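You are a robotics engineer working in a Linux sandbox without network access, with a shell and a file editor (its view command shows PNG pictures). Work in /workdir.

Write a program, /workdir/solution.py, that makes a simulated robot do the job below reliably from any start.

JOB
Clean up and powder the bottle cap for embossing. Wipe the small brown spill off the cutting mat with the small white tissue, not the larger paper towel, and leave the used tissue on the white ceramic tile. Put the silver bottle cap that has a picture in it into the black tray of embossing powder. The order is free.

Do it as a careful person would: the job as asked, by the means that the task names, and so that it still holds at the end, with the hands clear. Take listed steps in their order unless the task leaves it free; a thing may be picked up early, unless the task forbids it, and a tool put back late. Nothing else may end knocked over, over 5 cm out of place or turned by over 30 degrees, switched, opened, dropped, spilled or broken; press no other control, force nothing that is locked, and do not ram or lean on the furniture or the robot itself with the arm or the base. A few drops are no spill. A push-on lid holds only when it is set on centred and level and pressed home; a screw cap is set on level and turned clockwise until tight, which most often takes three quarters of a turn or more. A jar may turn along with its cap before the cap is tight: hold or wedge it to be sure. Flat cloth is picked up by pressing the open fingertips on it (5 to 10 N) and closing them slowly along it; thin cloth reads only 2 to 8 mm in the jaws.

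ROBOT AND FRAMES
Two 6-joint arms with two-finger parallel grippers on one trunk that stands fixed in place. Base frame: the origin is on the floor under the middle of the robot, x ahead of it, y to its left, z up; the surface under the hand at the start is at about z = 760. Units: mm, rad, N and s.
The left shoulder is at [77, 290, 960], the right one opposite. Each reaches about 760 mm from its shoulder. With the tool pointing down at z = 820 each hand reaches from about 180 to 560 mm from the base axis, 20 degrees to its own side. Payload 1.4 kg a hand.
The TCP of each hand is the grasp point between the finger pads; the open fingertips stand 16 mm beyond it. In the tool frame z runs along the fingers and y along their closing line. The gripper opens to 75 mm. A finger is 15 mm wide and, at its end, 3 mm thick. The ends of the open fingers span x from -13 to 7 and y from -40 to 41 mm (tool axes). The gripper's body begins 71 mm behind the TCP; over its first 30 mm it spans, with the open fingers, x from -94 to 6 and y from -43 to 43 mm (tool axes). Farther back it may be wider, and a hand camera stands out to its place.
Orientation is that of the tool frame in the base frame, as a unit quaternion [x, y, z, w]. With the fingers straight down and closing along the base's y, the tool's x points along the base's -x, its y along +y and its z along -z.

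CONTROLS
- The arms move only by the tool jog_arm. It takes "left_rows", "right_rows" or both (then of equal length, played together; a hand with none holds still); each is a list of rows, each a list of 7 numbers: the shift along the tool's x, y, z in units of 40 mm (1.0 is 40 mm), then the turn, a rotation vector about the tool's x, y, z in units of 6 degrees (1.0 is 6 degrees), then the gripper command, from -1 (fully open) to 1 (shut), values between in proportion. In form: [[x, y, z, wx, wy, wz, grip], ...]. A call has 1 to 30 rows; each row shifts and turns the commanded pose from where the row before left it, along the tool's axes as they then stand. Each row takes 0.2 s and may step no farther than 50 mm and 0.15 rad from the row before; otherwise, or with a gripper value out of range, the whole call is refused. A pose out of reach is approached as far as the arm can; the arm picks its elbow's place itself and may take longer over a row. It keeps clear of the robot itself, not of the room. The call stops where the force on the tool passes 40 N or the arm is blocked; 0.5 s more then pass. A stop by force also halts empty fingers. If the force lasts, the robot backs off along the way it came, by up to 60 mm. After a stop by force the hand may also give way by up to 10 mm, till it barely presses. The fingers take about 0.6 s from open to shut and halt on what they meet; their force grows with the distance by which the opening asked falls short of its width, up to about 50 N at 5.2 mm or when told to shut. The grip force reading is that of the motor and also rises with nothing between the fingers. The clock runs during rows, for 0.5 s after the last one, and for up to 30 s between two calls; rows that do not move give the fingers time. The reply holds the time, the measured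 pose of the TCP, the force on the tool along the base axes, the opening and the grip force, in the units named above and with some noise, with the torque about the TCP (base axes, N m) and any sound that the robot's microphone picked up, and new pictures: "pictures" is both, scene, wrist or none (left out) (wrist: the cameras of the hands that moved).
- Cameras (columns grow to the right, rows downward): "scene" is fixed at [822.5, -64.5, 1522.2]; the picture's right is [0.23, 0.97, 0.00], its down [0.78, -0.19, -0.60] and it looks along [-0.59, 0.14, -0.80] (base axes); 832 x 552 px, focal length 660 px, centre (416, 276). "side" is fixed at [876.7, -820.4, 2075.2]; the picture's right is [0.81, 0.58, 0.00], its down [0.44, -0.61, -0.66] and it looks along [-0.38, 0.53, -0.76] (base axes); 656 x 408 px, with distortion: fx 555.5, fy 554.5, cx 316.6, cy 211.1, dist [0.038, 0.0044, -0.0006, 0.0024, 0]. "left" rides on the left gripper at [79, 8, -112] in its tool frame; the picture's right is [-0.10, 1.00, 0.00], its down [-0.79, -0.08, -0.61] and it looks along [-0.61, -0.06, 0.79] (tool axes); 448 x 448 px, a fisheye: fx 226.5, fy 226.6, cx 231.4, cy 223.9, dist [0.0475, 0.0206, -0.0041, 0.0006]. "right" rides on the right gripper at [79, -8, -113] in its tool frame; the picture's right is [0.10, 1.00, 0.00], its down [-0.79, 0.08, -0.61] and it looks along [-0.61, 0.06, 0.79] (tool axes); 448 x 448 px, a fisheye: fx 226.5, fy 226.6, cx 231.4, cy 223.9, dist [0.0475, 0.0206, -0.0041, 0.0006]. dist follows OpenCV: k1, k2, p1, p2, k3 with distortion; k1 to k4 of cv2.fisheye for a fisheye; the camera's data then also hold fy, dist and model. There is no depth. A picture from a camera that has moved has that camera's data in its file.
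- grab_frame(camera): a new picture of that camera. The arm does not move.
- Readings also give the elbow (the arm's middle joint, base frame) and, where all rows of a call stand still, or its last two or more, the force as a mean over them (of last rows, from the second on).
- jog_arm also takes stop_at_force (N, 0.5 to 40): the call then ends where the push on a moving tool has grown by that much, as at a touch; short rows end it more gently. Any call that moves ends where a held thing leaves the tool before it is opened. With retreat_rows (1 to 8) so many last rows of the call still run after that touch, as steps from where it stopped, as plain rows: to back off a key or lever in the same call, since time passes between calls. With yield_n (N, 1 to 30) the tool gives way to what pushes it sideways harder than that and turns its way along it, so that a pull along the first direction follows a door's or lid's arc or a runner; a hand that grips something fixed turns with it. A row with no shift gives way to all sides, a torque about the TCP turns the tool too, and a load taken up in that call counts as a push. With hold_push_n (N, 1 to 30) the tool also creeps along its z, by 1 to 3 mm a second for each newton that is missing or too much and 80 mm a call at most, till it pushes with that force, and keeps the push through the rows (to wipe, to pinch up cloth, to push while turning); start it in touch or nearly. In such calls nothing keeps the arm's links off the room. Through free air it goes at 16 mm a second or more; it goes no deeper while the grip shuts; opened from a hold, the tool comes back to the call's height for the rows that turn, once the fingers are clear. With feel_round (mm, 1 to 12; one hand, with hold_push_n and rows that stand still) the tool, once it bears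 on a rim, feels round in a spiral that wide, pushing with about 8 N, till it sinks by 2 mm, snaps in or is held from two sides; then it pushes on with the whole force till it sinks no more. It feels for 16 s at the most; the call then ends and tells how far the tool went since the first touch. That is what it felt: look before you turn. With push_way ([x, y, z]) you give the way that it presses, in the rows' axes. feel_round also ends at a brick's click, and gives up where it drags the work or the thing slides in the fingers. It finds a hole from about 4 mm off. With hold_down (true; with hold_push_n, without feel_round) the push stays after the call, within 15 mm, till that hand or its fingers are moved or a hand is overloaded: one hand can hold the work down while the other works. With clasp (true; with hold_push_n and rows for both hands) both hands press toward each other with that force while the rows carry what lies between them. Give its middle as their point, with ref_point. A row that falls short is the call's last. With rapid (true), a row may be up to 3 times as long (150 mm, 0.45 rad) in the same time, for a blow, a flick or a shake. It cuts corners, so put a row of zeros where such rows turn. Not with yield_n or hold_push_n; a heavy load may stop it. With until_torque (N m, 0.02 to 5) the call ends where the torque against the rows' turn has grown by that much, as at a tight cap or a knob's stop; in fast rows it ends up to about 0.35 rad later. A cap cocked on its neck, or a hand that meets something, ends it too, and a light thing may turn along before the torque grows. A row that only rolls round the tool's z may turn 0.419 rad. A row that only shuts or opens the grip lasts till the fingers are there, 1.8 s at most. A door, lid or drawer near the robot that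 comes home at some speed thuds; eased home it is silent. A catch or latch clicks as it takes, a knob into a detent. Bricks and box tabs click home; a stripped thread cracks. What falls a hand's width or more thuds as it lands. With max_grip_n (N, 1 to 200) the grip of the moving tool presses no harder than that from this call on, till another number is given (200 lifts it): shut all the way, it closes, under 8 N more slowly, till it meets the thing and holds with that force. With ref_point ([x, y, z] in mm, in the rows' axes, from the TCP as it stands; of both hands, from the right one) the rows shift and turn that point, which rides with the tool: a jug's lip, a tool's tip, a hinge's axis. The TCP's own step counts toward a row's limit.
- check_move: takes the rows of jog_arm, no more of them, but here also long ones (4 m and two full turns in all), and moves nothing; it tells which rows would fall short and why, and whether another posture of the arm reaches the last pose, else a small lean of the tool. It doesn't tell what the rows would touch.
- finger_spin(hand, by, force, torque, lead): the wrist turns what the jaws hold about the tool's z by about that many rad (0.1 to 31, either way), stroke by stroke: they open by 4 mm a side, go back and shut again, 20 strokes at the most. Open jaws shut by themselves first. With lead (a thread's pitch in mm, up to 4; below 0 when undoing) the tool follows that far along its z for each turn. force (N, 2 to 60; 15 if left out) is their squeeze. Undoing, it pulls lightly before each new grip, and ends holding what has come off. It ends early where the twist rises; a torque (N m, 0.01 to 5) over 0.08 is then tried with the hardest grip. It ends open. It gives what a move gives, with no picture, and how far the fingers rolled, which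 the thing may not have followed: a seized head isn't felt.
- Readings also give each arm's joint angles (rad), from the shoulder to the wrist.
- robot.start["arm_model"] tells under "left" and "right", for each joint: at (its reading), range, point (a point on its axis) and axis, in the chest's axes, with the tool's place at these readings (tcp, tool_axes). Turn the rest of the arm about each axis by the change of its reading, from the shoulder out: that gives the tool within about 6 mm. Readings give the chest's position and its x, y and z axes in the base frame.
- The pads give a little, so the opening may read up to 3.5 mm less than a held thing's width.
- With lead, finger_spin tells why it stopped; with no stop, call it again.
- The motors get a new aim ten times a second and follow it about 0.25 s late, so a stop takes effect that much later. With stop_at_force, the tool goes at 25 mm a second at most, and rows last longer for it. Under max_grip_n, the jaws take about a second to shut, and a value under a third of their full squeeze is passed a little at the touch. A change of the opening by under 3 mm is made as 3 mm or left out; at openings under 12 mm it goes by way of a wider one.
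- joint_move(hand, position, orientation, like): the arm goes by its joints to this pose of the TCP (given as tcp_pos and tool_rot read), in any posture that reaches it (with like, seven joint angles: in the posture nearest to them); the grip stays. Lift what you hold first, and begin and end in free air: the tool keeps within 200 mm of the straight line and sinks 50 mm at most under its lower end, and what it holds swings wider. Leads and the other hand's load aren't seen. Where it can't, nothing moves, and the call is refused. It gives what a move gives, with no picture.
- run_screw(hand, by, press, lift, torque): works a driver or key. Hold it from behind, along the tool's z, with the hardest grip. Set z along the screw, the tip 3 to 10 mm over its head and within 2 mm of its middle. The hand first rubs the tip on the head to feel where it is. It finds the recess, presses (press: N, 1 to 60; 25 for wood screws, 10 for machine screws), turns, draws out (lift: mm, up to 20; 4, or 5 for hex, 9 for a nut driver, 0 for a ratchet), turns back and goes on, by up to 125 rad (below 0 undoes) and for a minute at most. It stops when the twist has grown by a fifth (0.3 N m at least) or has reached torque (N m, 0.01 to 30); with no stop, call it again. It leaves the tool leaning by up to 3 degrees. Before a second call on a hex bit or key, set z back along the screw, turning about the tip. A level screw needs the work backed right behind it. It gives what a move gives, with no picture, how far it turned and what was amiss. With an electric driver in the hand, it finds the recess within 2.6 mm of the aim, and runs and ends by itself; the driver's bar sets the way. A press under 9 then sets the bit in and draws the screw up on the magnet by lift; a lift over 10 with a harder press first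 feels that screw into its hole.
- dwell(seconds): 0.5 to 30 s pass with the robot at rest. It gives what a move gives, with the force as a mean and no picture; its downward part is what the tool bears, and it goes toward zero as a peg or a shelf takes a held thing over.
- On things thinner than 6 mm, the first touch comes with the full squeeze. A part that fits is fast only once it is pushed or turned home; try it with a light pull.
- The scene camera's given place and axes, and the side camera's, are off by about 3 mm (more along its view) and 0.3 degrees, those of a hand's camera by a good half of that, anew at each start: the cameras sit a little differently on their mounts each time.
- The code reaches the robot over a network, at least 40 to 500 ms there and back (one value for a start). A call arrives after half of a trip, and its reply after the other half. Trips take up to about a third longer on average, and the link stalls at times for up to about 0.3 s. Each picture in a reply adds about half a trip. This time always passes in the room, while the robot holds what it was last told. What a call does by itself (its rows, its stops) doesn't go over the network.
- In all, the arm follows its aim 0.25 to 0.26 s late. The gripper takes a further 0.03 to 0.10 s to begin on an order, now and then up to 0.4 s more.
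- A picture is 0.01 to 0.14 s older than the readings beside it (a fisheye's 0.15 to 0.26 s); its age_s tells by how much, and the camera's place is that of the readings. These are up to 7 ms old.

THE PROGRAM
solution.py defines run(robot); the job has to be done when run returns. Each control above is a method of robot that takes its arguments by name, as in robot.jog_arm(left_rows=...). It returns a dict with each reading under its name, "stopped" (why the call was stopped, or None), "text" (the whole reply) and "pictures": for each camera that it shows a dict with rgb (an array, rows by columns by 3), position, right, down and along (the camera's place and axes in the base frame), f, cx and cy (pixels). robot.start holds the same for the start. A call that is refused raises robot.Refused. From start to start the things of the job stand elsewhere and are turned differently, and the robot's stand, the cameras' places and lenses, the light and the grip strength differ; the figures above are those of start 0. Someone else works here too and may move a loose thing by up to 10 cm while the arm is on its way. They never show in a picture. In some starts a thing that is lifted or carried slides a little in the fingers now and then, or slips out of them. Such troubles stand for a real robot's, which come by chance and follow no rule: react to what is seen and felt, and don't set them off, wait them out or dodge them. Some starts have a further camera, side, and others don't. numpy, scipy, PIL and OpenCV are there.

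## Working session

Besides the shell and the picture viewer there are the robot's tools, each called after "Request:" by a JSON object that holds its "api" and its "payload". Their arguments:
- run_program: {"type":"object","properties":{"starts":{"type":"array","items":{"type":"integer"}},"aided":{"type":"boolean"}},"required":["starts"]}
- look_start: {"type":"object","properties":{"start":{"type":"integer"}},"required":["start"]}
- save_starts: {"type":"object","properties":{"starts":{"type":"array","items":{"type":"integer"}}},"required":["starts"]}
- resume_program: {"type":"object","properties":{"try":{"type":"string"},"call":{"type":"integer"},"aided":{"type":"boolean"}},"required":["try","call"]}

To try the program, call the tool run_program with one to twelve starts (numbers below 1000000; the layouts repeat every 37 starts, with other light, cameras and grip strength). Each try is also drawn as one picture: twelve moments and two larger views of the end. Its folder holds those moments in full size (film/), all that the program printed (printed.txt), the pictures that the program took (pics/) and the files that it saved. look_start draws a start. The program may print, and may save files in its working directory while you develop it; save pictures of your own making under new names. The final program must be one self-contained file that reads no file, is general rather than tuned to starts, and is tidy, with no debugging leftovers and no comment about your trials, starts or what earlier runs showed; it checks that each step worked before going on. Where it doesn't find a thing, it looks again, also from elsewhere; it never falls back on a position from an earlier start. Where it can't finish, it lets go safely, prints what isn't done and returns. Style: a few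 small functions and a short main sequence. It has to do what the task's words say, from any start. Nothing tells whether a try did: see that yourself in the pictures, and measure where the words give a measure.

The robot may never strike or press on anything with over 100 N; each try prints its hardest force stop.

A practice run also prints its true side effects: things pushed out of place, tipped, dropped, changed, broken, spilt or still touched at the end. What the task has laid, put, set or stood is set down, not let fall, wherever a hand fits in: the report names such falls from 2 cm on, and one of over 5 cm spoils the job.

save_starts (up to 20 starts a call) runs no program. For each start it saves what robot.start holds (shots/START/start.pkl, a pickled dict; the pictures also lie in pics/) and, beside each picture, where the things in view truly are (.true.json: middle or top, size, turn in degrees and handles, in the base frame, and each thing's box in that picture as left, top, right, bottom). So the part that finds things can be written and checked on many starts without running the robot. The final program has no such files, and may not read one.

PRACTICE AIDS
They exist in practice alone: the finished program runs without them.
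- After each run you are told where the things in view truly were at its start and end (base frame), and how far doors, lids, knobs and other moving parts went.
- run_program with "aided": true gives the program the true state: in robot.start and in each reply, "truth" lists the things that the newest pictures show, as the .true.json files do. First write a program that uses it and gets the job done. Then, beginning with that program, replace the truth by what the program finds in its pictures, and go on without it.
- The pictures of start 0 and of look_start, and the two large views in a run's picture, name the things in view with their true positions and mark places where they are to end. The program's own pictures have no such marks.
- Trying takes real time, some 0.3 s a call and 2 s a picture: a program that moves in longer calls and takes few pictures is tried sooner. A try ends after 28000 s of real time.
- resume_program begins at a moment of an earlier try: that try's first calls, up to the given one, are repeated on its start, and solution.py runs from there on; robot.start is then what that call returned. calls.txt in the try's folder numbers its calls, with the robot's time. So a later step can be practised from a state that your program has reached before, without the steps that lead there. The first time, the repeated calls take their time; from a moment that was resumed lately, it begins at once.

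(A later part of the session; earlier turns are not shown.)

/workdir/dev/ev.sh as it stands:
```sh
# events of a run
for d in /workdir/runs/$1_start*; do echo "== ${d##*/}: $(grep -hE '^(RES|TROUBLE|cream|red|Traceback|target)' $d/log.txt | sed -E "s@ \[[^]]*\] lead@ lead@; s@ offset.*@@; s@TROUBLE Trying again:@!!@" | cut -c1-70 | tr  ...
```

Request:
{"api": "run_program", "payload": {"starts": [21,29,17,34,36,2,40,51]}}

```text
start 21: the program ran to its end; ended at 358 s after 176 calls; force stops 0; side effects: none; picture: runs/045_start21/film.png
truly, at the start (base frame, mm): small tissue middle [565.0, -89.0, 763.0], its own corners [[529.0, -79.0, 762.0], [546.0, -121.0, 762.0], [601.0, -99.0, 762.0], [585.0, -57.0, 762.0]], 100% lying open; ceramic tile top [300.0, -150.0, 767.0], turned -93.0 degrees; picture bottle cap middle [569.0, 36.0, 764.0], turned -94.0 degrees; powder tray middle [498.0, 207.0, 783.0], turned -25.0 degrees; ceramic tile middle [300.0, -150.0, 763.0], turned -90.0 degrees; circle punch middle [583.0, -243.0, 787.0], turned 78.0 degrees; punch lever middle [588.0, -272.0, 797.0], turned to -0.0 degrees (shut 0.0, open 14.0); ink pad lid middle [662.0, -48.0, 775.0], turned 59.0 degrees; embossing ink pad middle [662.0, -48.0, 768.0], turned 59.0 degrees; blank bottle cap middle [637.0, -272.0, 776.0], turned -90.0 degrees; teaspoon middle [502.0, 420.0, 768.0], turned 0.0 degrees; tweezers middle [478.0, -458.0, 764.0], turned 0.0 degrees
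truly, at the end (base frame, mm): small tissue middle [300.0, -150.0, 769.0], its own corners [[291.0, -166.0, 767.0], [288.0, -167.0, 770.0], [323.0, -145.0, 773.0], [316.0, -140.0, 767.0]], 35% lying open; ceramic tile top [300.0, -150.0, 767.0], turned -93.0 degrees; picture bottle cap middle [490.0, 207.0, 774.0], turned -26.0 degrees; powder tray middle [498.0, 207.0, 783.0], turned -25.0 degrees
truly, parts that move: punch lever turns from 0 (shut) to 14 (open) degrees: -0 at the start, -0 to -0 on the way, -0 at the end; tweezers leaf turns from 0 (shut) to 5 (open) degrees: -0 at the start, -0 to -0 on the way, -0 at the end; heat tool switch slides from 0 (shut) to 12 (open) mm: 0 at the start, 0 to 0 on the way, 0 at the end; lighter safety switch slides from 0 (shut) to 5 (open) mm: 0 at the start, 0 to 0 on the way, 0 at the end; lighter trigger slides from 0 (shut) to 8 (open) mm: -0 at the start, -0 to -0 on the way, -0 at the end
Trying again: the cap is not in the fingers
Trying again: the cap is not in the fingers

start 29: the program ran to its end; ended at 298 s after 127 calls; force stops 0; side effects: none; picture: runs/045_start29/film.png
truly, at the start (base frame, mm): small tissue middle [565.0, -89.0, 763.0], its own corners [[529.0, -79.0, 762.0], [546.0, -121.0, 762.0], [601.0, -99.0, 762.0], [585.0, -57.0, 762.0]], 100% lying open; ceramic tile top [300.0, -150.0, 767.0], turned -93.0 degrees; picture bottle cap middle [568.0, -38.0, 764.0], turned 29.0 degrees; powder tray middle [476.0, 124.0, 783.0], turned 9.0 degrees; ceramic tile middle [300.0, -150.0, 763.0], turned -90.0 degrees; circle punch middle [583.0, -243.0, 787.0], turned 78.0 degrees; punch lever middle [588.0, -272.0, 797.0], turned to -0.0 degrees (shut 0.0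, open 14.0); blank bottle cap middle [637.0, -272.0, 776.0], turned -90.0 degrees; ink pad lid middle [662.0, -48.0, 775.0], turned 59.0 degrees; embossing ink pad middle [662.0, -48.0, 768.0], turned 59.0 degrees; tweezers middle [478.0, -458.0, 764.0], turned 0.0 degrees; tweezers leaf middle [480.0, -464.0, 764.0], turned to -0.0 degrees (shut 0.0, open 5.0)
truly, at the end (base frame, mm): small tissue middle [305.0, -145.0, 771.0], its own corners [[287.0, -152.0, 767.0], [295.0, -172.0, 767.0], [324.0, -138.0, 767.0], [329.0, -133.0, 767.0]], 38% lying open; ceramic tile top [300.0, -150.0, 767.0], turned -93.0 degrees; picture bottle cap middle [472.0, 118.0, 774.0], turned 49.0 degrees; powder tray middle [476.0, 124.0, 783.0], turned 9.0 degrees
truly, parts that move: punch lever turns from 0 (shut) to 14 (open) degrees: -0 at the start, -0 to -0 on the way, -0 at the end; tweezers leaf turns from 0 (shut) to 5 (open) degrees: -0 at the start, -0 to -0 on the way, -0 at the end; heat tool switch slides from 0 (shut) to 12 (open) mm: 0 at the start, 0 to 0 on the way, 0 at the end; lighter safety switch slides from 0 (shut) to 5 (open) mm: 0 at the start, 0 to 0 on the way, 0 at the end; lighter trigger slides from 0 (shut) to 8 (open) mm: -0 at the start, -0 to -0 on the way, -0 at the end

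start 17: the program ran to its end; ended at 263 s after 128 calls; force stops 0; side effects: none; picture: runs/045_start17/film.png
truly, at the start (base frame, mm): small tissue middle [565.0, -89.0, 763.0], its own corners [[529.0, -79.0, 762.0], [546.0, -121.0, 762.0], [601.0, -99.0, 762.0], [585.0, -57.0, 762.0]], 100% lying open; ceramic tile top [300.0, -150.0, 767.0], turned -93.0 degrees; picture bottle cap middle [542.0, -31.0, 764.0], turned -77.0 degrees; powder tray middle [486.0, 194.0, 783.0], turned 74.0 degrees; ceramic tile middle [300.0, -150.0, 763.0], turned -90.0 degrees; punch lever middle [588.0, -272.0, 797.0], turned to -0.0 degrees (shut 0.0, open 14.0); circle punch middle [583.0, -243.0, 787.0], turned 78.0 degrees; tweezers middle [478.0, -458.0, 764.0], turned 0.0 degrees; tweezers leaf middle [480.0, -464.0, 764.0], turned to -0.0 degrees (shut 0.0, open 5.0); blank bottle cap middle [637.0, -272.0, 776.0], turned -90.0 degrees; teaspoon middle [502.0, 420.0, 768.0], turned 0.0 degrees; ink pad lid middle [662.0, -48.0, 775.0], turned 59.0 degrees
truly, at the end (base frame, mm): small tissue middle [298.0, -150.0, 769.0], its own corners [[287.0, -161.0, 769.0], [289.0, -165.0, 767.0], [306.0, -151.0, 767.0], [306.0, -133.0, 767.0]], 26% lying open; ceramic tile top [300.0, -150.0, 767.0], turned -93.0 degrees; picture bottle cap middle [475.0, 191.0, 774.0], turned -60.0 degrees; powder tray middle [486.0, 194.0, 783.0], turned 74.0 degrees
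truly, parts that move: punch lever turns from 0 (shut) to 14 (open) degrees: -0 at the start, -0 to -0 on the way, -0 at the end; tweezers leaf turns from 0 (shut) to 5 (open) degrees: -0 at the start, -0 to -0 on the way, -0 at the end; heat tool switch slides from 0 (shut) to 12 (open) mm: 0 at the start, 0 to 0 on the way, 0 at the end; lighter safety switch slides from 0 (shut) to 5 (open) mm: 0 at the start, 0 to 0 on the way, 0 at the end; lighter trigger slides from 0 (shut) to 8 (open) mm: -0 at the start, -0 to -0 on the way, -0 at the end

start 34: the program ran to its end; ended at 268 s after 130 calls; force stops 0; side effects: none; picture: runs/045_start34/film.png
truly, at the start (base frame, mm): small tissue middle [615.0, -139.0, 763.0], its own corners [[579.0, -129.0, 762.0], [596.0, -171.0, 762.0], [651.0, -149.0, 762.0], [635.0, -107.0, 762.0]], 100% lying open; ceramic tile top [350.0, -200.0, 767.0], turned -93.0 degrees; picture bottle cap middle [532.0, -17.0, 764.0], turned 48.0 degrees; powder tray middle [526.0, 197.0, 783.0], turned 60.0 degrees; ceramic tile middle [350.0, -200.0, 763.0], turned -90.0 degrees; punch lever middle [638.0, -322.0, 797.0], turned to -0.0 degrees (shut 0.0, open 14.0); circle punch middle [633.0, -293.0, 787.0], turned 78.0 degrees; tweezers middle [528.0, -508.0, 764.0], turned 0.0 degrees; tweezers leaf middle [530.0, -514.0, 764.0], turned to -0.0 degrees (shut 0.0, open 5.0); blank bottle cap middle [687.0, -322.0, 776.0], turned -90.0 degrees
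truly, at the end (base frame, mm): small tissue middle [351.0, -198.0, 770.0], its own corners [[336.0, -211.0, 767.0], [345.0, -214.0, 767.0], [377.0, -199.0, 767.0], [360.0, -179.0, 767.0]], 34% lying open; ceramic tile top [350.0, -200.0, 767.0], turned -93.0 degrees; picture bottle cap middle [518.0, 195.0, 774.0], turned 66.0 degrees; powder tray middle [526.0, 197.0, 783.0], turned 60.0 degrees
truly, parts that move: punch lever turns from 0 (shut) to 14 (open) degrees: -0 at the start, -0 to -0 on the way, -0 at the end; tweezers leaf turns from 0 (shut) to 5 (open) degrees: -0 at the start, -0 to -0 on the way, -0 at the end; lighter safety switch slides from 0 (shut) to 5 (open) mm: 0 at the start, 0 to 0 on the way, 0 at the end; lighter trigger slides from 0 (shut) to 8 (open) mm: -0 at the start, -0 to -0 on the way, -0 at the end

start 36: the program ran to its end; ended at 242 s after 119 calls; force stops 0; side effects: none; picture: runs/045_start36/film.png
truly, at the start (base frame, mm): small tissue middle [565.0, -139.0, 763.0], its own corners [[529.0, -129.0, 762.0], [546.0, -171.0, 762.0], [601.0, -149.0, 762.0], [585.0, -107.0, 762.0]], 100% lying open; ceramic tile top [300.0, -200.0, 767.0], turned -93.0 degrees; picture bottle cap middle [560.0, -45.0, 764.0], turned -31.0 degrees; powder tray middle [475.0, 180.0, 783.0], turned -155.0 degrees; ceramic tile middle [300.0, -200.0, 763.0], turned -90.0 degrees; circle punch middle [583.0, -293.0, 787.0], turned 78.0 degrees; punch lever middle [588.0, -322.0, 797.0], turned to -0.0 degrees (shut 0.0, open 14.0); ink pad lid middle [662.0, -98.0, 775.0], turned 59.0 degrees; blank bottle cap middle [637.0, -322.0, 776.0], turned -90.0 degrees; embossing ink pad middle [662.0, -98.0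, 768.0], turned 59.0 degrees
truly, at the end (base frame, mm): small tissue middle [306.0, -201.0, 771.0], its own corners [[290.0, -211.0, 767.0], [296.0, -217.0, 767.0], [324.0, -200.0, 768.0], [325.0, -196.0, 767.0]], 31% lying open; ceramic tile top [300.0, -200.0, 767.0], turned -93.0 degrees; picture bottle cap middle [468.0, 181.0, 774.0], turned -8.0 degrees; powder tray middle [475.0, 180.0, 783.0], turned -155.0 degrees
truly, parts that move: punch lever turns from 0 (shut) to 14 (open) degrees: -0 at the start, -0 to -0 on the way, -0 at the end; tweezers leaf turns from 0 (shut) to 5 (open) degrees: -0 at the start, -0 to -0 on the way, -0 at the end; heat tool switch slides from 0 (shut) to 12 (open) mm: 0 at the start, 0 to 0 on the way, 0 at the end; lighter safety switch slides from 0 (shut) to 5 (open) mm: 0 at the start, 0 to 0 on the way, 0 at the end; lighter trigger slides from 0 (shut) to 8 (open) mm: -0 at the start, -0 to -0 on the way, -0 at the end

start 2: the program ran to its end; ended at 295 s after 123 calls; force stops 0; side effects: none; picture: runs/045_start2/film.png
truly, at the start (base frame, mm): small tissue middle [565.0, -39.0, 763.0], its own corners [[529.0, -29.0, 762.0], [546.0, -71.0, 762.0], [601.0, -49.0, 762.0], [585.0, -7.0, 762.0]], 100% lying open; ceramic tile top [300.0, -100.0, 767.0], turned -93.0 degrees; picture bottle cap middle [526.0, 105.0, 764.0], turned -98.0 degrees; powder tray middle [482.0, 269.0, 783.0], turned -158.0 degrees; ceramic tile middle [300.0, -100.0, 763.0], turned -90.0 degrees; circle punch middle [583.0, -193.0, 787.0], turned 78.0 degrees; punch lever middle [588.0, -222.0, 797.0], turned to -0.0 degrees (shut 0.0, open 14.0); teaspoon middle [502.0, 470.0, 768.0], turned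 0.0 degrees
truly, at the end (base frame, mm): small tissue middle [301.0, -97.0, 770.0], its own corners [[290.0, -108.0, 767.0], [291.0, -121.0, 768.0], [316.0, -91.0, 769.0], [313.0, -82.0, 767.0]], 33% lying open; ceramic tile top [300.0, -100.0, 767.0], turned -93.0 degrees; picture bottle cap middle [468.0, 264.0, 775.0], turned -81.0 degrees; powder tray middle [482.0, 269.0, 783.0], turned -158.0 degrees; tea light middle [460.0, -620.0, 772.0], turned -90.0 degrees
truly, parts that move: punch lever turns from 0 (shut) to 14 (open) degrees: -0 at the start, -0 to -0 on the way, -0 at the end; tweezers leaf turns from 0 (shut) to 5 (open) degrees: -0 at the start, -0 to -0 on the way, -0 at the end; heat tool switch slides from 0 (shut) to 12 (open) mm: 0 at the start, 0 to 0 on the way, 0 at the end; lighter safety switch slides from 0 (shut) to 5 (open) mm: 0 at the start, 0 to 0 on the way, 0 at the end; lighter trigger slides from 0 (shut) to 8 (open) mm: -0 at the start, -0 to -0 on the way, -0 at the end

start 40: the program ran to its end; ended at 264 s after 121 calls; force stops 0; side effects: none; picture: runs/045_start40/film.png
truly, at the start (base frame, mm): small tissue middle [565.0, -39.0, 763.0], its own corners [[529.0, -29.0, 762.0], [546.0, -71.0, 762.0], [601.0, -49.0, 762.0], [585.0, -7.0, 762.0]], 100% lying open; ceramic tile top [300.0, -100.0, 767.0], turned -93.0 degrees; picture bottle cap middle [569.0, 52.0, 764.0], turned 103.0 degrees; powder tray middle [494.0, 290.0, 783.0], turned 6.0 degrees; ceramic tile middle [300.0, -100.0, 763.0], turned -90.0 degrees; punch lever middle [588.0, -222.0, 797.0], turned to -0.0 degrees (shut 0.0, open 14.0); circle punch middle [583.0, -193.0, 787.0], turned 78.0 degrees; tweezers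 middle [478.0, -408.0, 764.0], turned 0.0 degrees; tweezers leaf middle [480.0, -414.0, 764.0], turned to -0.0 degrees (shut 0.0, open 5.0); blank bottle cap middle [637.0, -222.0, 776.0], turned -90.0 degrees; wooden block middle [670.0, -236.0, 768.0], turned -12.0 degrees; ink pad lid middle [662.0, 2.0, 775.0], turned 59.0 degrees; teaspoon middle [502.0, 470.0, 768.0], turned 0.0 degrees; embossing ink pad middle [662.0, 2.0, 768.0], turned 59.0 degrees
truly, at the end (base frame, mm): small tissue middle [303.0, -100.0, 769.0], its own corners [[293.0, -114.0, 767.0], [301.0, -113.0, 767.0], [313.0, -96.0, 773.0], [311.0, -87.0, 767.0]], 25% lying open; ceramic tile top [300.0, -100.0, 767.0], turned -93.0 degrees; picture bottle cap middle [484.0, 280.0, 774.0], turned 130.0 degrees; powder tray middle [494.0, 290.0, 783.0], turned 6.0 degrees; tea light middle [460.0, -620.0, 772.0], turned -90.0 degrees
truly, parts that move: punch lever turns from 0 (shut) to 14 (open) degrees: -0 at the start, -0 to -0 on the way, -0 at the end; tweezers leaf turns from 0 (shut) to 5 (open) degrees: -0 at the start, -0 to -0 on the way, -0 at the end; heat tool switch slides from 0 (shut) to 12 (open) mm: 0 at the start, 0 to 0 on the way, 0 at the end; lighter safety switch slides from 0 (shut) to 5 (open) mm: 0 at the start, 0 to 0 on the way, 0 at the end; lighter trigger slides from 0 (shut) to 8 (open) mm: -0 at the start, -0 to -0 on the way, -0 at the end

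start 51: the program ran to its end; ended at 425 s after 183 calls; force stops 0; side effects: none; picture: runs/045_start51/film.png
truly, at the start (base frame, mm): small tissue middle [615.0, -139.0, 763.0], its own corners [[579.0, -129.0, 762.0], [596.0, -171.0, 762.0], [651.0, -149.0, 762.0], [635.0, -107.0, 762.0]], 100% lying open; ceramic tile top [350.0, -200.0, 767.0], turned -93.0 degrees; picture bottle cap middle [597.0, -179.0, 764.0], turned -131.0 degrees; powder tray middle [573.0, 163.0, 783.0], turned -85.0 degrees; ceramic tile middle [350.0, -200.0, 763.0], turned -90.0 degrees; punch lever middle [638.0, -322.0, 797.0], turned to -0.0 degrees (shut 0.0, open 14.0); circle punch middle [633.0, -293.0, 787.0], turned 78.0 degrees; tweezers middle [528.0, -508.0, 764.0], turned 0.0 degrees; tweezers leaf middle [530.0, -514.0, 764.0], turned to -0.0 degrees (shut 0.0, open 5.0); blank bottle cap middle [687.0, -322.0, 776.0], turned -90.0 degrees
truly, at the end (base frame, mm): small tissue middle [349.0, -217.0, 770.0], its own corners [[320.0, -202.0, 774.0], [333.0, -243.0, 767.0], [365.0, -221.0, 767.0], [362.0, -207.0, 767.0]], 62% lying open; ceramic tile top [350.0, -200.0, 767.0], turned -93.0 degrees; picture bottle cap middle [566.0, 153.0, 774.0], turned -63.0 degrees; powder tray middle [573.0, 163.0, 783.0], turned -85.0 degrees
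truly, parts that move: punch lever turns from 0 (shut) to 14 (open) degrees: -0 at the start, -0 to -0 on the way, -0 at the end; tweezers leaf turns from 0 (shut) to 5 (open) degrees: -0 at the start, -0 to -0 on the way, -0 at the end; lighter safety switch slides from 0 (shut) to 5 (open) mm: 0 at the start, 0 to 0 on the way, 0 at the end; lighter trigger slides from 0 (shut) to 8 (open) mm: -0 at the start, -0 to -0 on the way, -0 at the end
Trying again: the cap is no longer where it was
```

```bash
cd /workdir/dev; sh ev.sh 045 700; grep -h '^tray' ../runs/045_*/log.txt | tr '\n' ' '; cat z.py
```

```text
== 045_start17: cream inf|target tissue lead -0.3 lean 22|RES 12 633 1.25|RES 14 210 0.38|cream 3|cream 3|red False|target cap lead 1.2 lean 32|red True|
== 045_start2: cream inf|target tissue lead 1.1 lean 26|RES 12 678 1.25|RES 14 192 0.40|cream 6|cream 6|red False|target cap lead 1.4 lean 21|red True|
== 045_start21: cream inf|target tissue lead 0.4 lean 22|RES 12 690 1.33|RES 14 215 0.34|cream 4|cream 3|red False|target cap lead -0.0 lean 28|!! the cap is not in the fingers|red False|target cap lead 0.6 lean 21|!! the cap is not in the fingers|red False|target cap lead 3.3 lean 21|red True|
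== 045_start29: cream inf|target tissue lead 2.2 lean 21|RES 12 718 1.42|RES 14 126 0.36|cream 10|cream 9|red False|target cap lead 2.2 lean 27|red True|
== 045_start34: cream inf|target tissue lead -0.6 lean 29|RES 13 685 1.36|RES 15 182 0.37|cream 8|cream 7|red False|target cap lead 2.2 lean 27|red True|
== 045_start36: cream inf|target tissue lead 1.3 lean 21|RES 12 587 1.19|RES 14 213 0.31|cream 6|cream 10|red False|target cap lead 1.2 lean 36|red True|
== 045_start40: cream inf|target tissue lead 0.7 lean 27|RES 12 701 1.29|RES 14 200 0.42|cream 7|cream 6|red False|target cap lead 1.8 lean 27|red True|
== 045_start51: cream inf|target tissue lead -0.6 lean 30|RES 12 674 1.32|RES 14 161 0.37|cream 18|cream 18|red False|target cap lead 2.1 lean 23|red False|!! the cap is no longer where it was|red False|target cap lead -0.4 lean 29|red True|
tray [  0.9 191.8  24. ] tray [-21.1   4.2   0. ] tray [ 7.9 -7.3  0. ] tray [1.6 3.3 0. ] tray [ -3.9 272.1  24. ] tray [-19.   -3.1   0. ] tray [ 6.5 -7.8  0. ] tray [-4.2  7.5  0. ] tray [  5.2 204.9  24. ] tray [ 5.6 -4.9  0. ] tray [-11.9  18.2   0. ] tray [ 2.5 -0.2  0. ] tray [-0.3 -4.4  0. ] tray [0.5 2.3 0. ] tray [-12.2 128.6  24. ] tray [-14.2  -6.8   0. ] tray None tray [ 0.6 -2.6  0. ] tray [-3.2  3.6  0. ] tray [ 36.8 190.3  24. ] tray [-7.1  6.8  0. ] tray [-0.8 -2.2  0. ] tray [-1.6  3.   0. ] tray [-11.2 180.3  24. ] tray [-21.8   6.4   0. ] tray [ 9.4 -5.4  0. ] tray [-7.2 -0.3  0. ] tray None tray [  0.1 288.4  24. ] tray [ 5.2 -1.5  0. ] tray [-9.4 -4.5  0. ] tray [ 3.1 11.9  0. ] tray [ 86.6 168.2  24. ] tray [  0.7 -10.9   0. ] tray [ 0.4 -0.8  0. ] tray [-7.3 20.2  0. ] tray [  5.3 -14.2   0. ] tray [-5.1 15.7  0. ] from vis import *
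from cam import grid,save,truth
import pickle,glob,sys
ims=[]
for a in sys.argv[2:]:
    s,ks=a.split(':')
    L=pickle.load(open(f'../runs/{sys.argv[1]}_start{s}/log.pkl','rb'))
    T=truth(int(s)%37)
    c=np.array(T['small tissue']['centre'][:2])+[-113,22]
    for k in ks.split(','):
        tag,n,p,R,r=L[int(k)-1]
        pts=plane(c,55); pts=cv2.resize(pts,None,fx=2.5,fy=2.5)
        im=top_view(r['pictures'][n],pts)
        im=np.clip(im*1.3,0,255).astype(np.uint8)
        cv2.putText(im,f'{s}:{k} {tag}',(3,18),0,0.5,(255,255,0),1); ims.append(im)
save('h.png',grid(ims,4))
```

```bash
cd /workdir/dev; python z.py 045 17:12,14 2:12,14 21:12,14 29:12,14 34:13,15 36:12,14 40:12,14 51:12,14
```

```text
(no output)
```

View /workdir/dev/h.png

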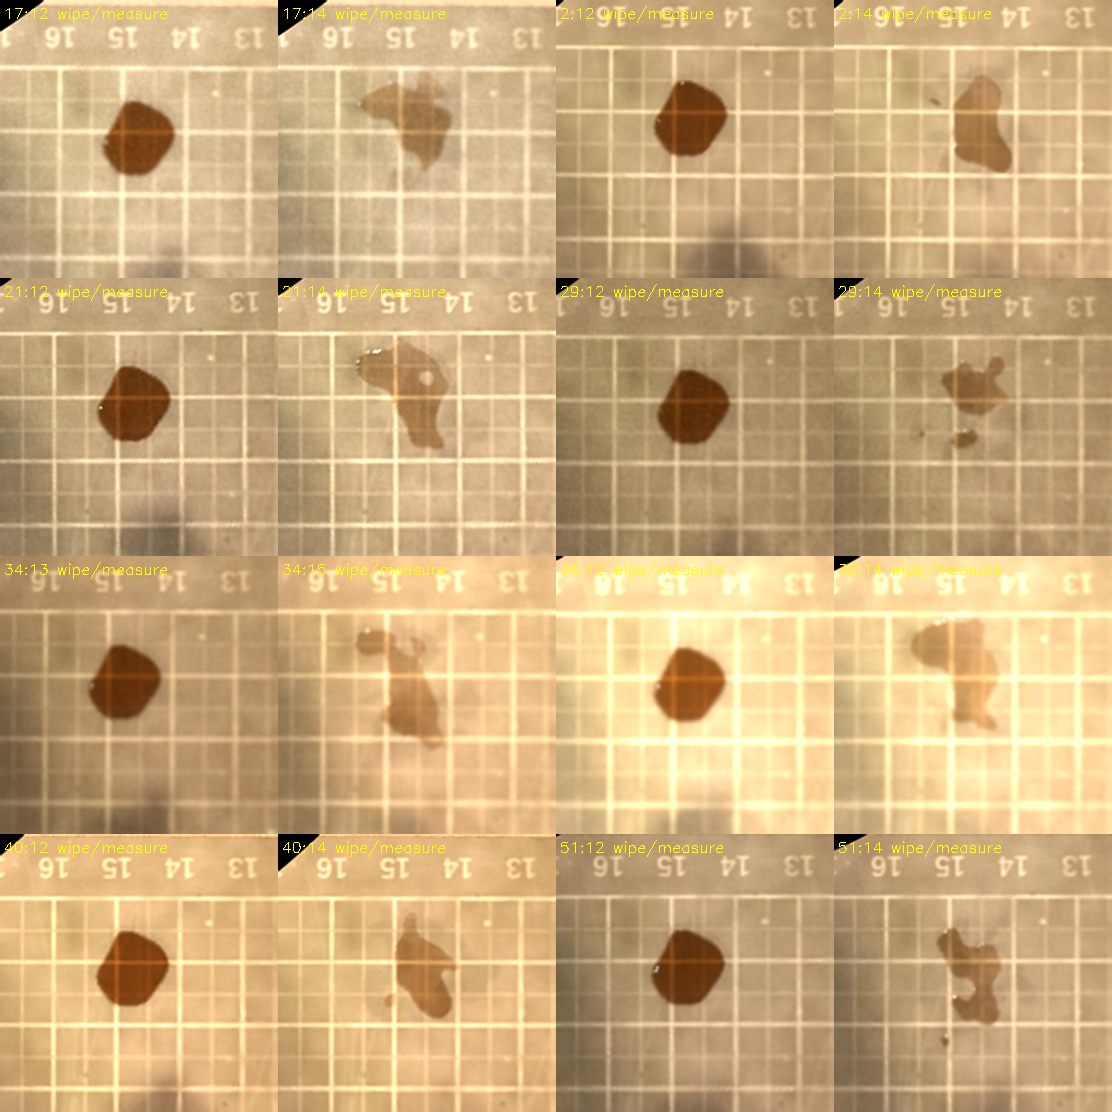

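View /workdir/runs/045_start40/film.png

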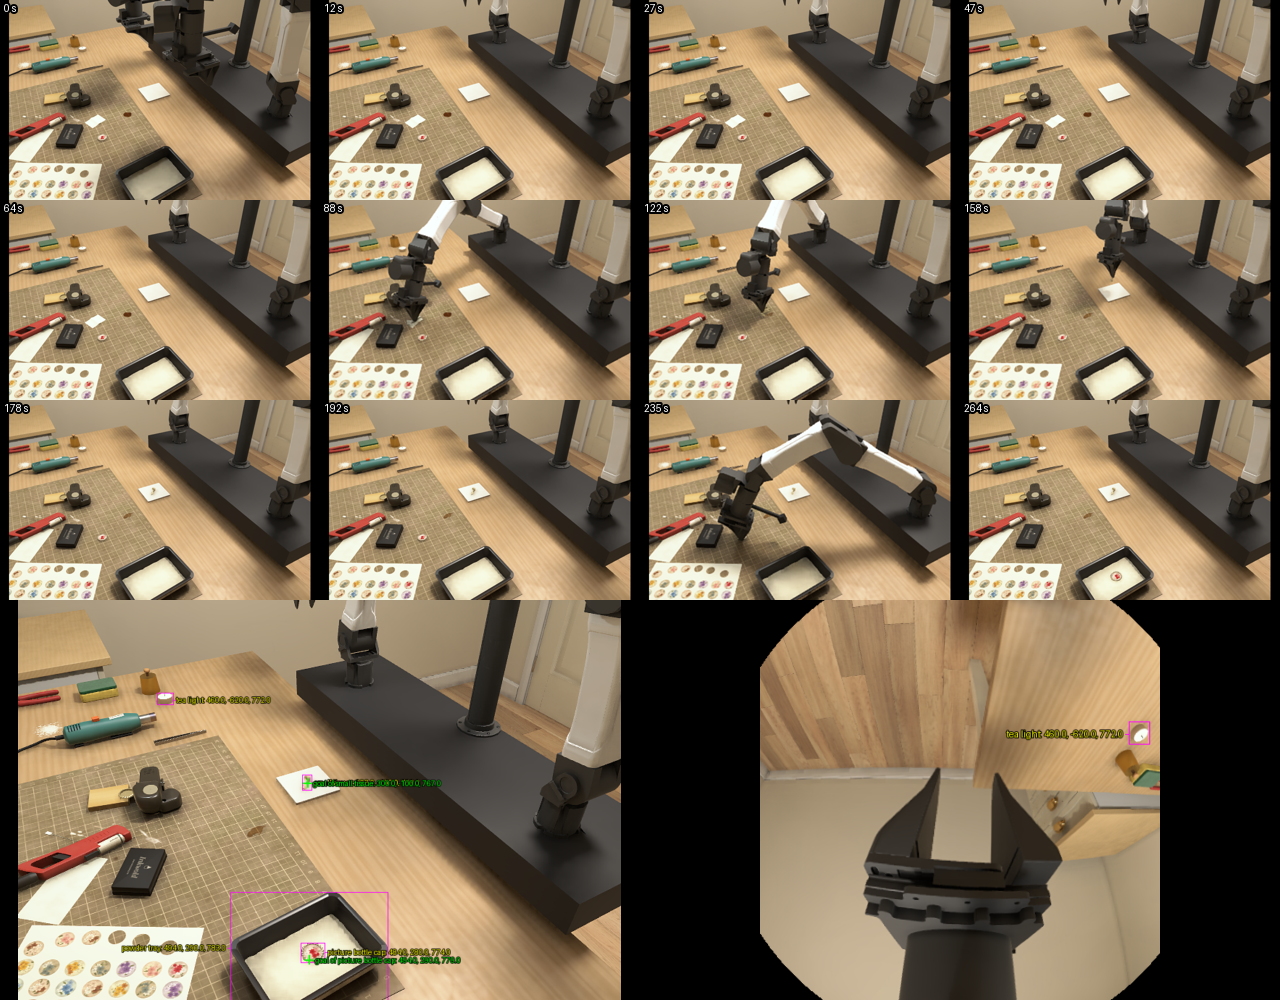

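```bash
cd /workdir/dev; ls -lt --time-style=+%H:%M | head -90 | awk '{print $6,$7}' | tr '\n' ' '; echo; ls ../runs | tr '\n' ' '; echo; for f in x[0-9].py x1[01].py; do echo "#### $f"; cat $f | cut -c1-220; done 2>/dev/null | head -230
```

```text
  21:34 h.png 21:18 p_det.py 21:18 t48.py 21:18 m2.py 21:17 t47.py 21:15 t46.py 21:04 t45.py 21:04 t44.py 21:03 t43.py 20:46 x12.py 20:46 ev.sh 20:46 devwrap.py 20:46 p_hand.py 20:46 vis.py 20:46 p_head.py 20:46 old 20:44 tflip.py 20:41 tst.py 20:02 x11.py 19:39 x10.py 19:16 xa.py 19:16 wad.py 19:05 x9.py 19:05 callat.py 19:05 zt2.py 18:32 tlock.py 18:31 grips.py 18:11 x8.py 17:32 x7b.py 17:32 x7.py 17:31 ttile.py 17:30 twad2.py 17:29 twad.py 17:07 x6b.py 17:07 x6.py 16:45 zt.py 16:00 x5.py 16:00 t7.py 15:43 x4.py 15:22 x3.py 14:54 t6.py 14:54 build.sh 14:51 t5.py 14:51 t4.py 14:34 m1.py 14:31 lib.py 14:30 z.py 14:30 h2.png 14:30 full.py 14:16 p_det_old.py 14:16 p_hand_old.py 14:05 e11.py 13:56 e10.py 13:40 e9.py 13:33 e8.py 13:21 e7.py 13:14 e6.py 13:14 t3.py 13:04 e5.py 13:03 tops.py 12:57 e4.py 12:56 tdet.py 12:52 t2.py 12:52 tdet0.py 12:52 det.py 12:47 treg.py 12:42 show.py 12:42 e3.py 12:42 x2.py 12:37 e2.py 12:37 reg0.py 12:33 e1.py 12:33 xlib.py 12:32 kin.py 12:31 top_b.png 12:31 top_a.png 12:31 t1.py 12:31 cam.py 12:31 tab.py 12:30 m16.png 12:30 m12.png 12:30 m8.png 12:30 m4.png 12:30 m0.png 12:30 z0.png 12:30 m.py 
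003_start0 004_start0 004_start25 005_start3 006_start3 007_start18 007_start2 007_start3 007_start35 008_start18 008_start2 008_start3 008_start35 009_start18 009_start2 009_start3 009_start35 010_start18 010_start2 010_start3 010_start35 011_start18 011_start2 011_start3 011_start35 012_start2 012_start3 013_start3 014_start2 014_start3 015_start0 015_start25 015_start5 016_start0 016_start25 016_start5 017_start14 017_start25 017_start30 018_start25 019_start2 019_start25 020_start19 020_start3 021_start3 022_start25 023_start3 024_start19 025_start19 025_start3 026_start1 026_start10 026_start11 026_start12 026_start13 026_start16 026_start17 026_start4 026_start6 026_start7 026_start8 026_start9 027_start17 027_start28 028_start15 028_start20 028_start21 028_start22 028_start23 028_start24 028_start26 028_start27 028_start29 028_start31 028_start32 028_start33 029_start31 030_start32 031_start22 032_start22 033_start31 034_start32 035_start22 036_start31 037_start22 038_start31 039_start22 040_start31 041_start32 042_start21 042_start26 042_start27 042_start29 043_start26 044_start26 045_start17 045_start2 045_start21 045_start29 045_start34 045_start36 045_start40 045_start51 
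#### x2.py
import pickle, time
import numpy as np, cv2
from scipy.spatial.transform import Rotation as Rot
np.set_printoptions(precision=1,suppress=True,linewidth=200)
LOG=[]; TXT=open('log.txt','w')
def log(*a): print(*a,file=TXT,flush=True)
def dump(): pickle.dump(LOG,open('log.pkl','wb'))
def pose(yaw,lean,roll=0):
    return Rot.from_euler('ZXY',[yaw,roll,180-lean],degrees=True).as_matrix()
def angles(R):
    a=Rot.from_matrix(R@np.diag([-1,1,-1.])).as_euler('ZXY',degrees=True); return np.array([a[0],-a[2],a[1]])
def project(pic, P):
    d=np.asarray(P,float)-pic['position']
    x,y,z=d@pic['right'],d@pic['down'],d@pic['along']
    k=pic.get('dist'); fy=pic.get('fy',pic['f'])
    if pic.get('model')=='fisheye':
        r=np.hypot(x,y)+1e-9; t=np.arctan2(r,z); t2=t*t
        s=t*(1+t2*(k[0]+t2*(k[1]+t2*(k[2]+t2*k[3]))))/r
        u,v=x*s,y*s
    else:
        z=np.maximum(z,1e-3); u,v=x/z,y/z
    return np.stack([pic['cx']+pic['f']*u,pic['cy']+fy*v],-1)
def top(pic,x0,x1,y0,y1,z=762,s=1.0):
    X,Y=np.meshgrid(np.arange(x0,x1,1/s),np.arange(y0,y1,1/s),indexing='ij')
    uv=project(pic,np.stack([X,Y,np.full_like(X,z)],-1)).astype(np.float32)
    return cv2.remap(pic['rgb'],uv[...,0],uv[...,1],cv2.INTER_CUBIC)
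def lines(rgb,sig=1.0):
    g=np.log(rgb.astype(np.float32).mean(-1)+8)
    d=np.clip(g-cv2.medianBlur((g*44).astype(np.uint8),9)/44.,-.12,.12).astype(np.float32)
    return cv2.GaussianBlur(d,(0,0),sig)-cv2.GaussianBlur(d,(0,0),6)
def moved(pic,x,piv):
    R=Rot.from_rotvec(x[3:]/100).as_matrix()
    q=dict(pic); q['position']=piv+R@(pic['position']-piv)+x[:3]
    for k in('right','down','along'): q[k]=R@pic[k]
    return q
def register(pic,ref,tcp,x0):
    c=(pic['position'][:2]*0.6+tcp[:2]*0.4).round()
    box=(c[0]-90,c[0]+90,c[1]-100,c[1]+100)
    x=x0.copy(); RT=top(ref,*box)
    for sig in (2.5,1.2):
        A=lines(RT,sig)
        for it in range(6):
            q=moved(pic,x,tcp); T=top(q,*box); B=lines(T,sig)
            ok=cv2.erode(((T.max(-1)>55)&(RT.max(-1)>55)).astype(np.uint8),np.ones((11,11)))>0
            gx,gy=np.gradient((A+B)/2)
            X,Y=np.meshgrid(np.arange(box[0],box[1]),np.arange(box[2],box[3]),indexing='ij')
            P=np.stack([X[ok],Y[ok],np.full(ok.sum(),762.)],-1); d=P-q['position']
            g=np.stack([gx[ok],gy[ok],-(gx[ok]*d[:,0]+gy[ok]*d[:,1])/d[:,2]],-1)
            J=np.hstack([g,np.cross(P-tcp-x[:3],g)/100])
            x+=np.linalg.lstsq(J,(B-A)[ok],rcond=None)[0]
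    return x,np.corrcoef(A[ok],B[ok])[0,1]
TIP=np.array([4,0,16.])
def tr(r,name):
    t=[t for t in r.get('truth',[]) if t['name']==name and 'centre' in t]
    return t[0] if t else None
class Hand:
    def __init__(s,robot,name,ref):
        s.robot,s.name,s.ref=robot,name,ref; s.r=robot.start; s.x=np.zeros(6); s.p,s.R=s.read(); s.g=-1.
    def read(s):
        R=Rot.from_quat(s.r[s.name+'_tool_rot']).as_matrix()
        return np.array(s.r[s.name+'_tcp_pos'],float)+R@TIP,R
    def true(s):
        R=Rot.from_rotvec(s.x[3:]/100).as_matrix()@Rot.from_quat(s.r[s.name+'_tool_rot']).as_matrix()
        return np.array(s.r[s.name+'_tcp_pos'],float)+s.x[:3]+R@TIP,R
    def call(s,rows,tag='',reg=True,**kw):
        s.r=s.robot.jog_arm(**{s.name+'_rows':rows},**kw); n=s.name; c=0
        if n in s.r['pictures']:
            tcp=np.array(s.r[n+'_tcp_pos'])
            if reg:
                x,c=register(s.r['pictures'][n],s.ref,tcp,s.x)
                if c>0.6: s.x=x
            s.pic=s.r['pictures'][n]=moved(s.r['pictures'][n],s.x,tcp)
        LOG.append((tag,s.name,s.p.copy(),s.R.copy(),s.r))
        p,R=s.true()
        log(f"{len(LOG):3d} {tag:7s} t={s.r['time']:.0f} at",p,angles(R),'lag',s.read()[0]-s.p,f'c={c:.2f} F',np.array(s.r[n+'_wrist_force']),'gap',s.r[n+'_finger_gap'],s.r[n+'_gripper_force'],s.r['stopped'] or '')
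        return s.r
    def go(s,p=None,R=None,gap=None,step=25,turn=5,tag='',hold=0,n=None,**kw):
        p=s.p if p is None else np.array(p,float); R=s.R if R is None else R
        g0=s.g
        if gap is not None: s.g=1-2*gap/75
        w=Rot.from_matrix(s.R.T@R).as_rotvec(); d=p-s.p
        n=n or max(1,int(np.ceil(max(np.linalg.norm(d)/step,np.degrees(np.linalg.norm(w))/turn))))
        rows=[]; dR=Rot.from_rotvec(w/n).as_matrix()
        for i in range(n):
            Ri=s.R@Rot.from_rotvec(w*i/n).as_matrix()
            rows.append([*((Ri.T@d/n+TIP-dR@TIP)/40),*(np.degrees(w)/n/6),g0+(s.g-g0)*(i+1)/n])
        rows+=[[0]*6+[s.g]]*hold
        s.p,s.R=p,R
        return s.call([[float(x) for x in r] for r in rows],tag,**kw)
    def to(s,p,R,**kw):
        p0,R0=s.true()
        return s.go(s.p+p-p0,R@R0.T@s.R,**kw)
def blob(pic,c,z=763,kind='white'):
    T=top(pic,c[0]-50,c[0]+50,c[1]-50,c[1]+50,z).astype(float)
    b=np.median(T.reshape(-1,3),0)
    m=(T[...,2]>1.5*b[2]) if kind=='white' else (T[...,2]<.5*b[2])&(T[...,0]>1.5*T[...,1])
    m=cv2.morphologyEx(m.astype(np.uint8),cv2.MORPH_CLOSE,np.ones((3,3)))
    cs=cv2.findContours(m,cv2.RETR_EXTERNAL,cv2.CHAIN_APPROX_NONE)[0]
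    k=max(cs,key=lambda k:cv2.pointPolygonTest(k,(50,50),True)); M=cv2.moments(k)
    return np.array([c[0]-50+M['m01']/M['m00'],c[1]-50+M['m10']/M['m00'],762])
#### x3.py

def run(robot):
    l, r = [Hand(robot, name) for name in ("left", "right")]
    def tell(rep):
        print([(t.get('name'), t.get('centre')) if isinstance(t, dict) else t for t in (rep['truth'] if isinstance(rep['truth'], list) else rep['truth'].items()) if 'cap' in str(t)[:60]])
    for c in ('scene', 'side', 'left', 'right'):
        try: tell(robot.grab_frame(camera=c))
        except Exception as e: print(c, repr(e)[:80])
    l.gap = 0; l.jog(gap=75, rows=4, rest=3); print(l.reading['text'][-200:])
    for c in ('scene', 'left'): tell(robot.grab_frame(camera=c))
#### x4.py

_run0 = run
def run(robot):
    hands = [Hand(robot, name) for name in ("left", "right")]
    chart = next(views(hands))
    for hand in hands: hand.chart = chart
    LOG.append(('chart', 'scene', None, None, {'pictures': {'scene': chart}}))
    home = at = locate(hands, 'cap', find_cap).at
    hand = choose(hands, at); home = level(home, MAT_Z)
    for force, lead in ((4, 4), (2, 4), (4, 7), (4, 10), (4, 1), (4, 13), (4, -2), (4, -5)):
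        try:
            hand.travel(at, CARRY, gap=46)
            f = find_cap(hand.look(), at, 150)
            if not f: log('RES gone'); return
            at = f.at; frame = hand.frame_for(at); out = np.cross(frame[:, 1], UP)
            hand.travel(at, CARRY)
            hand.go(level(at, MAT_Z + 34), frame)
            at = level(find_cap(hand.look(), at, 40).at, MAT_Z); aim = at - lead * out
            hand.go(aim + 18 * UP, frame, 8); hand.go(aim + 8 * UP, frame, 3); hand.go(aim + 4 * UP, within=8)
            hand.press(14)
            f = find_cap(hand.look(), at, 25); o = f and round((f.at - hand.tip) @ out, 1); z = hand.tip[2]; k = len(LOG)
            hand.jog(gap=0, rows=12, rest=2, max_grip_n=force); t = hand.tip
            g0 = hand.read('finger_gap'), hand.read('gripper_force')
            log('RES', k, 'force', force, 'lead', lead, 'reach', round(reach(hand, at)), 'seen', o, 'z', round(z, 1), 'slide', round((t - aim) @ out, 1), 'gap', *g0)
            hand.held = CAP
            hand.jog(14 * UP); hand.travel(at, CARRY); hand.look(False)
            for d in (-70, 70, -70, 70): hand.jog(d * out, step=15)
            log('RES   carried', hand.read('finger_gap'), hand.read('gripper_force'))
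            set_down(hand, home); at = home
        except Trouble as e: log('RES   TROUBLE', e, hand.tip); hand.held = None
_run = run
def run(robot):
    try: _run(robot)
    except Exception: log(traceback.format_exc()); raise
    finally: pickle.dump(LOG, open('log.pkl', 'wb'))
#### x5.py

def run(robot):
    hands, spill, tile, tray, tissue, cap = setup(robot)
    def true(rep):
        T = rep['truth']; T = T.get('things', T) if isinstance(T, dict) else T; t = [x for x in T if x.get('name') == 'small tissue'][0]
        return np.array(t['centre'], float)
    def shots(hand, at, tag):
        hand.travel(at + 30 * (hand.base - at) / hand.reach(at), 120); hand.look(); k = len(LOG)
        hand.go(level(at, MAT_Z + 60), hand.frame_for(at)); hand.look()
        hand.go(level(at, MAT_Z + 34), hand.frame_for(at))
        rep = robot.grab_frame(camera=hand.name); t = true(rep); hand.look()
        pic = overview(hands); LOG.append(('scene', 'scene', None, None, {'pictures': {'scene': pic}}))
        log('WAD', tag, k, t); return t
    def regrip(hand, at, opening):
        at = level(at, MAT_Z); hand.travel(at, CARRY, gap=opening); frame = hand.frame_for(at)
        for h, w in ((34, 8), (18, 8), (7, 3)): hand.go(at + h * UP, frame, w)
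        hand.press(18); hand.jog(gap=0, rows=12, rest=2, max_grip_n=20); hand.jog(28 * UP); hand.rise()
        log('RES regrip', opening, hand.read('finger_gap')); return hand.read('finger_gap') > 0.6
    def drop(hand, at, tag):
        hand.travel(at, CARRY); hand.held = None; hand.jog(gap=75, rows=3, rest=4); t = shots(hand, at, tag)
        for o in (36, 36, 50):
            if regrip(hand, t, o): hand.held = tissue; return
            t = shots(hand, t, tag + ' again')
    locate(hands, tile); locate(hands, spill)
    hand = pick(hands, tissue, tile.at)
    drop(hand, spill.at + [55, -25, 0], 'dry mat')
    wipe(hand, spill)
    drop(hand, spill.at + [55, -55, 0], 'wet mat')
    drop(hand, tile.at + [20, 100, 0], 'wet wood')
    drop(hand, tile.at + [50, 20, 0], 'wet edge')
    put(hand, tile, TILE_Z); locate(hands, tile); log('WAD tile', len(LOG))
    for k in range(4):
        log('RES dry', round(hand.reading['time']), measure(hand, spill)[0], len(LOG))
        for _ in range(6 * (k < 3)): robot.dwell(seconds=30)
_run = run
def run(robot):
    try: _run(robot)
    except Exception: log(traceback.format_exc()); raise
    finally: pickle.dump(LOG, open('log.pkl', 'wb'))
#### x6.py

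ORDER = ORDER_HERE
def run(robot):
    h = Hand(robot, 'right'); h.gap = float(np.clip(h.read('finger_gap'), 0, 75))
    def true(name):
        for c in ('right', 'scene'):
            rep = robot.grab_frame(camera=c); T = rep['truth']; T = T.get('things', T) if isinstance(T, dict) else T
            if c == 'right': LOG.append(('x', 'right', h.tip, h.frame, rep))
            for t in T:
                if t.get('name') == name and 'centre' in t: return np.array(t['centre'], float)
    at = level(true('ceramic tile'), 767); frame = h.frame_for(at); side = frame[:, 1]; out = np.cross(side, UP)
    h.travel(at, 70, gap=30)
    print('start', true('small tissue') - at)
    def down(d=14):
        h.go(at + 25 * UP, frame); h.go(at + 8 * UP, frame, 3); z = h.tip[2]
        h.jog(-(d + 8) * UP - 0.33 * d * out, step=5, rest=1)
    for m in ORDER:
        try:
            if m == 'flick':
                h.go(at + 45 * UP, frame)
                for _ in range(2): h.reading = robot.jog_arm(right_rows=[[0, 0, -1.5, 0, 0, 0, .2], [0] * 6 + [.2], [0, 0, 1.5, 0, 0, 0, .2], [0] * 6 + [.2]], rapid=True)
            if m == 'spread':
                h.jog(gap=10, rows=3, rest=2); down(); h.jog(gap=40, rows=15, rest=2)
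            if m in ('in', 'out', 'side'):
                h.jog(gap=30, rows=1); down(8 if m != 'side' else 8)
                d = {'in': -out, 'out': out, 'side': side}[m]
                h.jog(28 * d, step=3)
                if m == 'side': h.jog(-50 * d, step=3)
            if m == 'press':
                h.jog(gap=30, rows=1); down(12)
            if m == 'twist':
                down(10)
                for t in (35, -35, 0): h.jog(frame=h.frame_for(at, t))
            if m == 'snap':
                h.go(at + 20 * UP, frame); h.jog(gap=4, rows=1, rest=3); h.jog(gap=60, rows=1, rest=3); h.jog(gap=30)
        except Trouble as e: print(e)
        h.jog(20 * UP); h.go(at + 65 * UP, frame)
        t = true('small tissue') - at; print(m, t, len(LOG))
        if t[2] < 15: break
_run = run
def run(robot):
```

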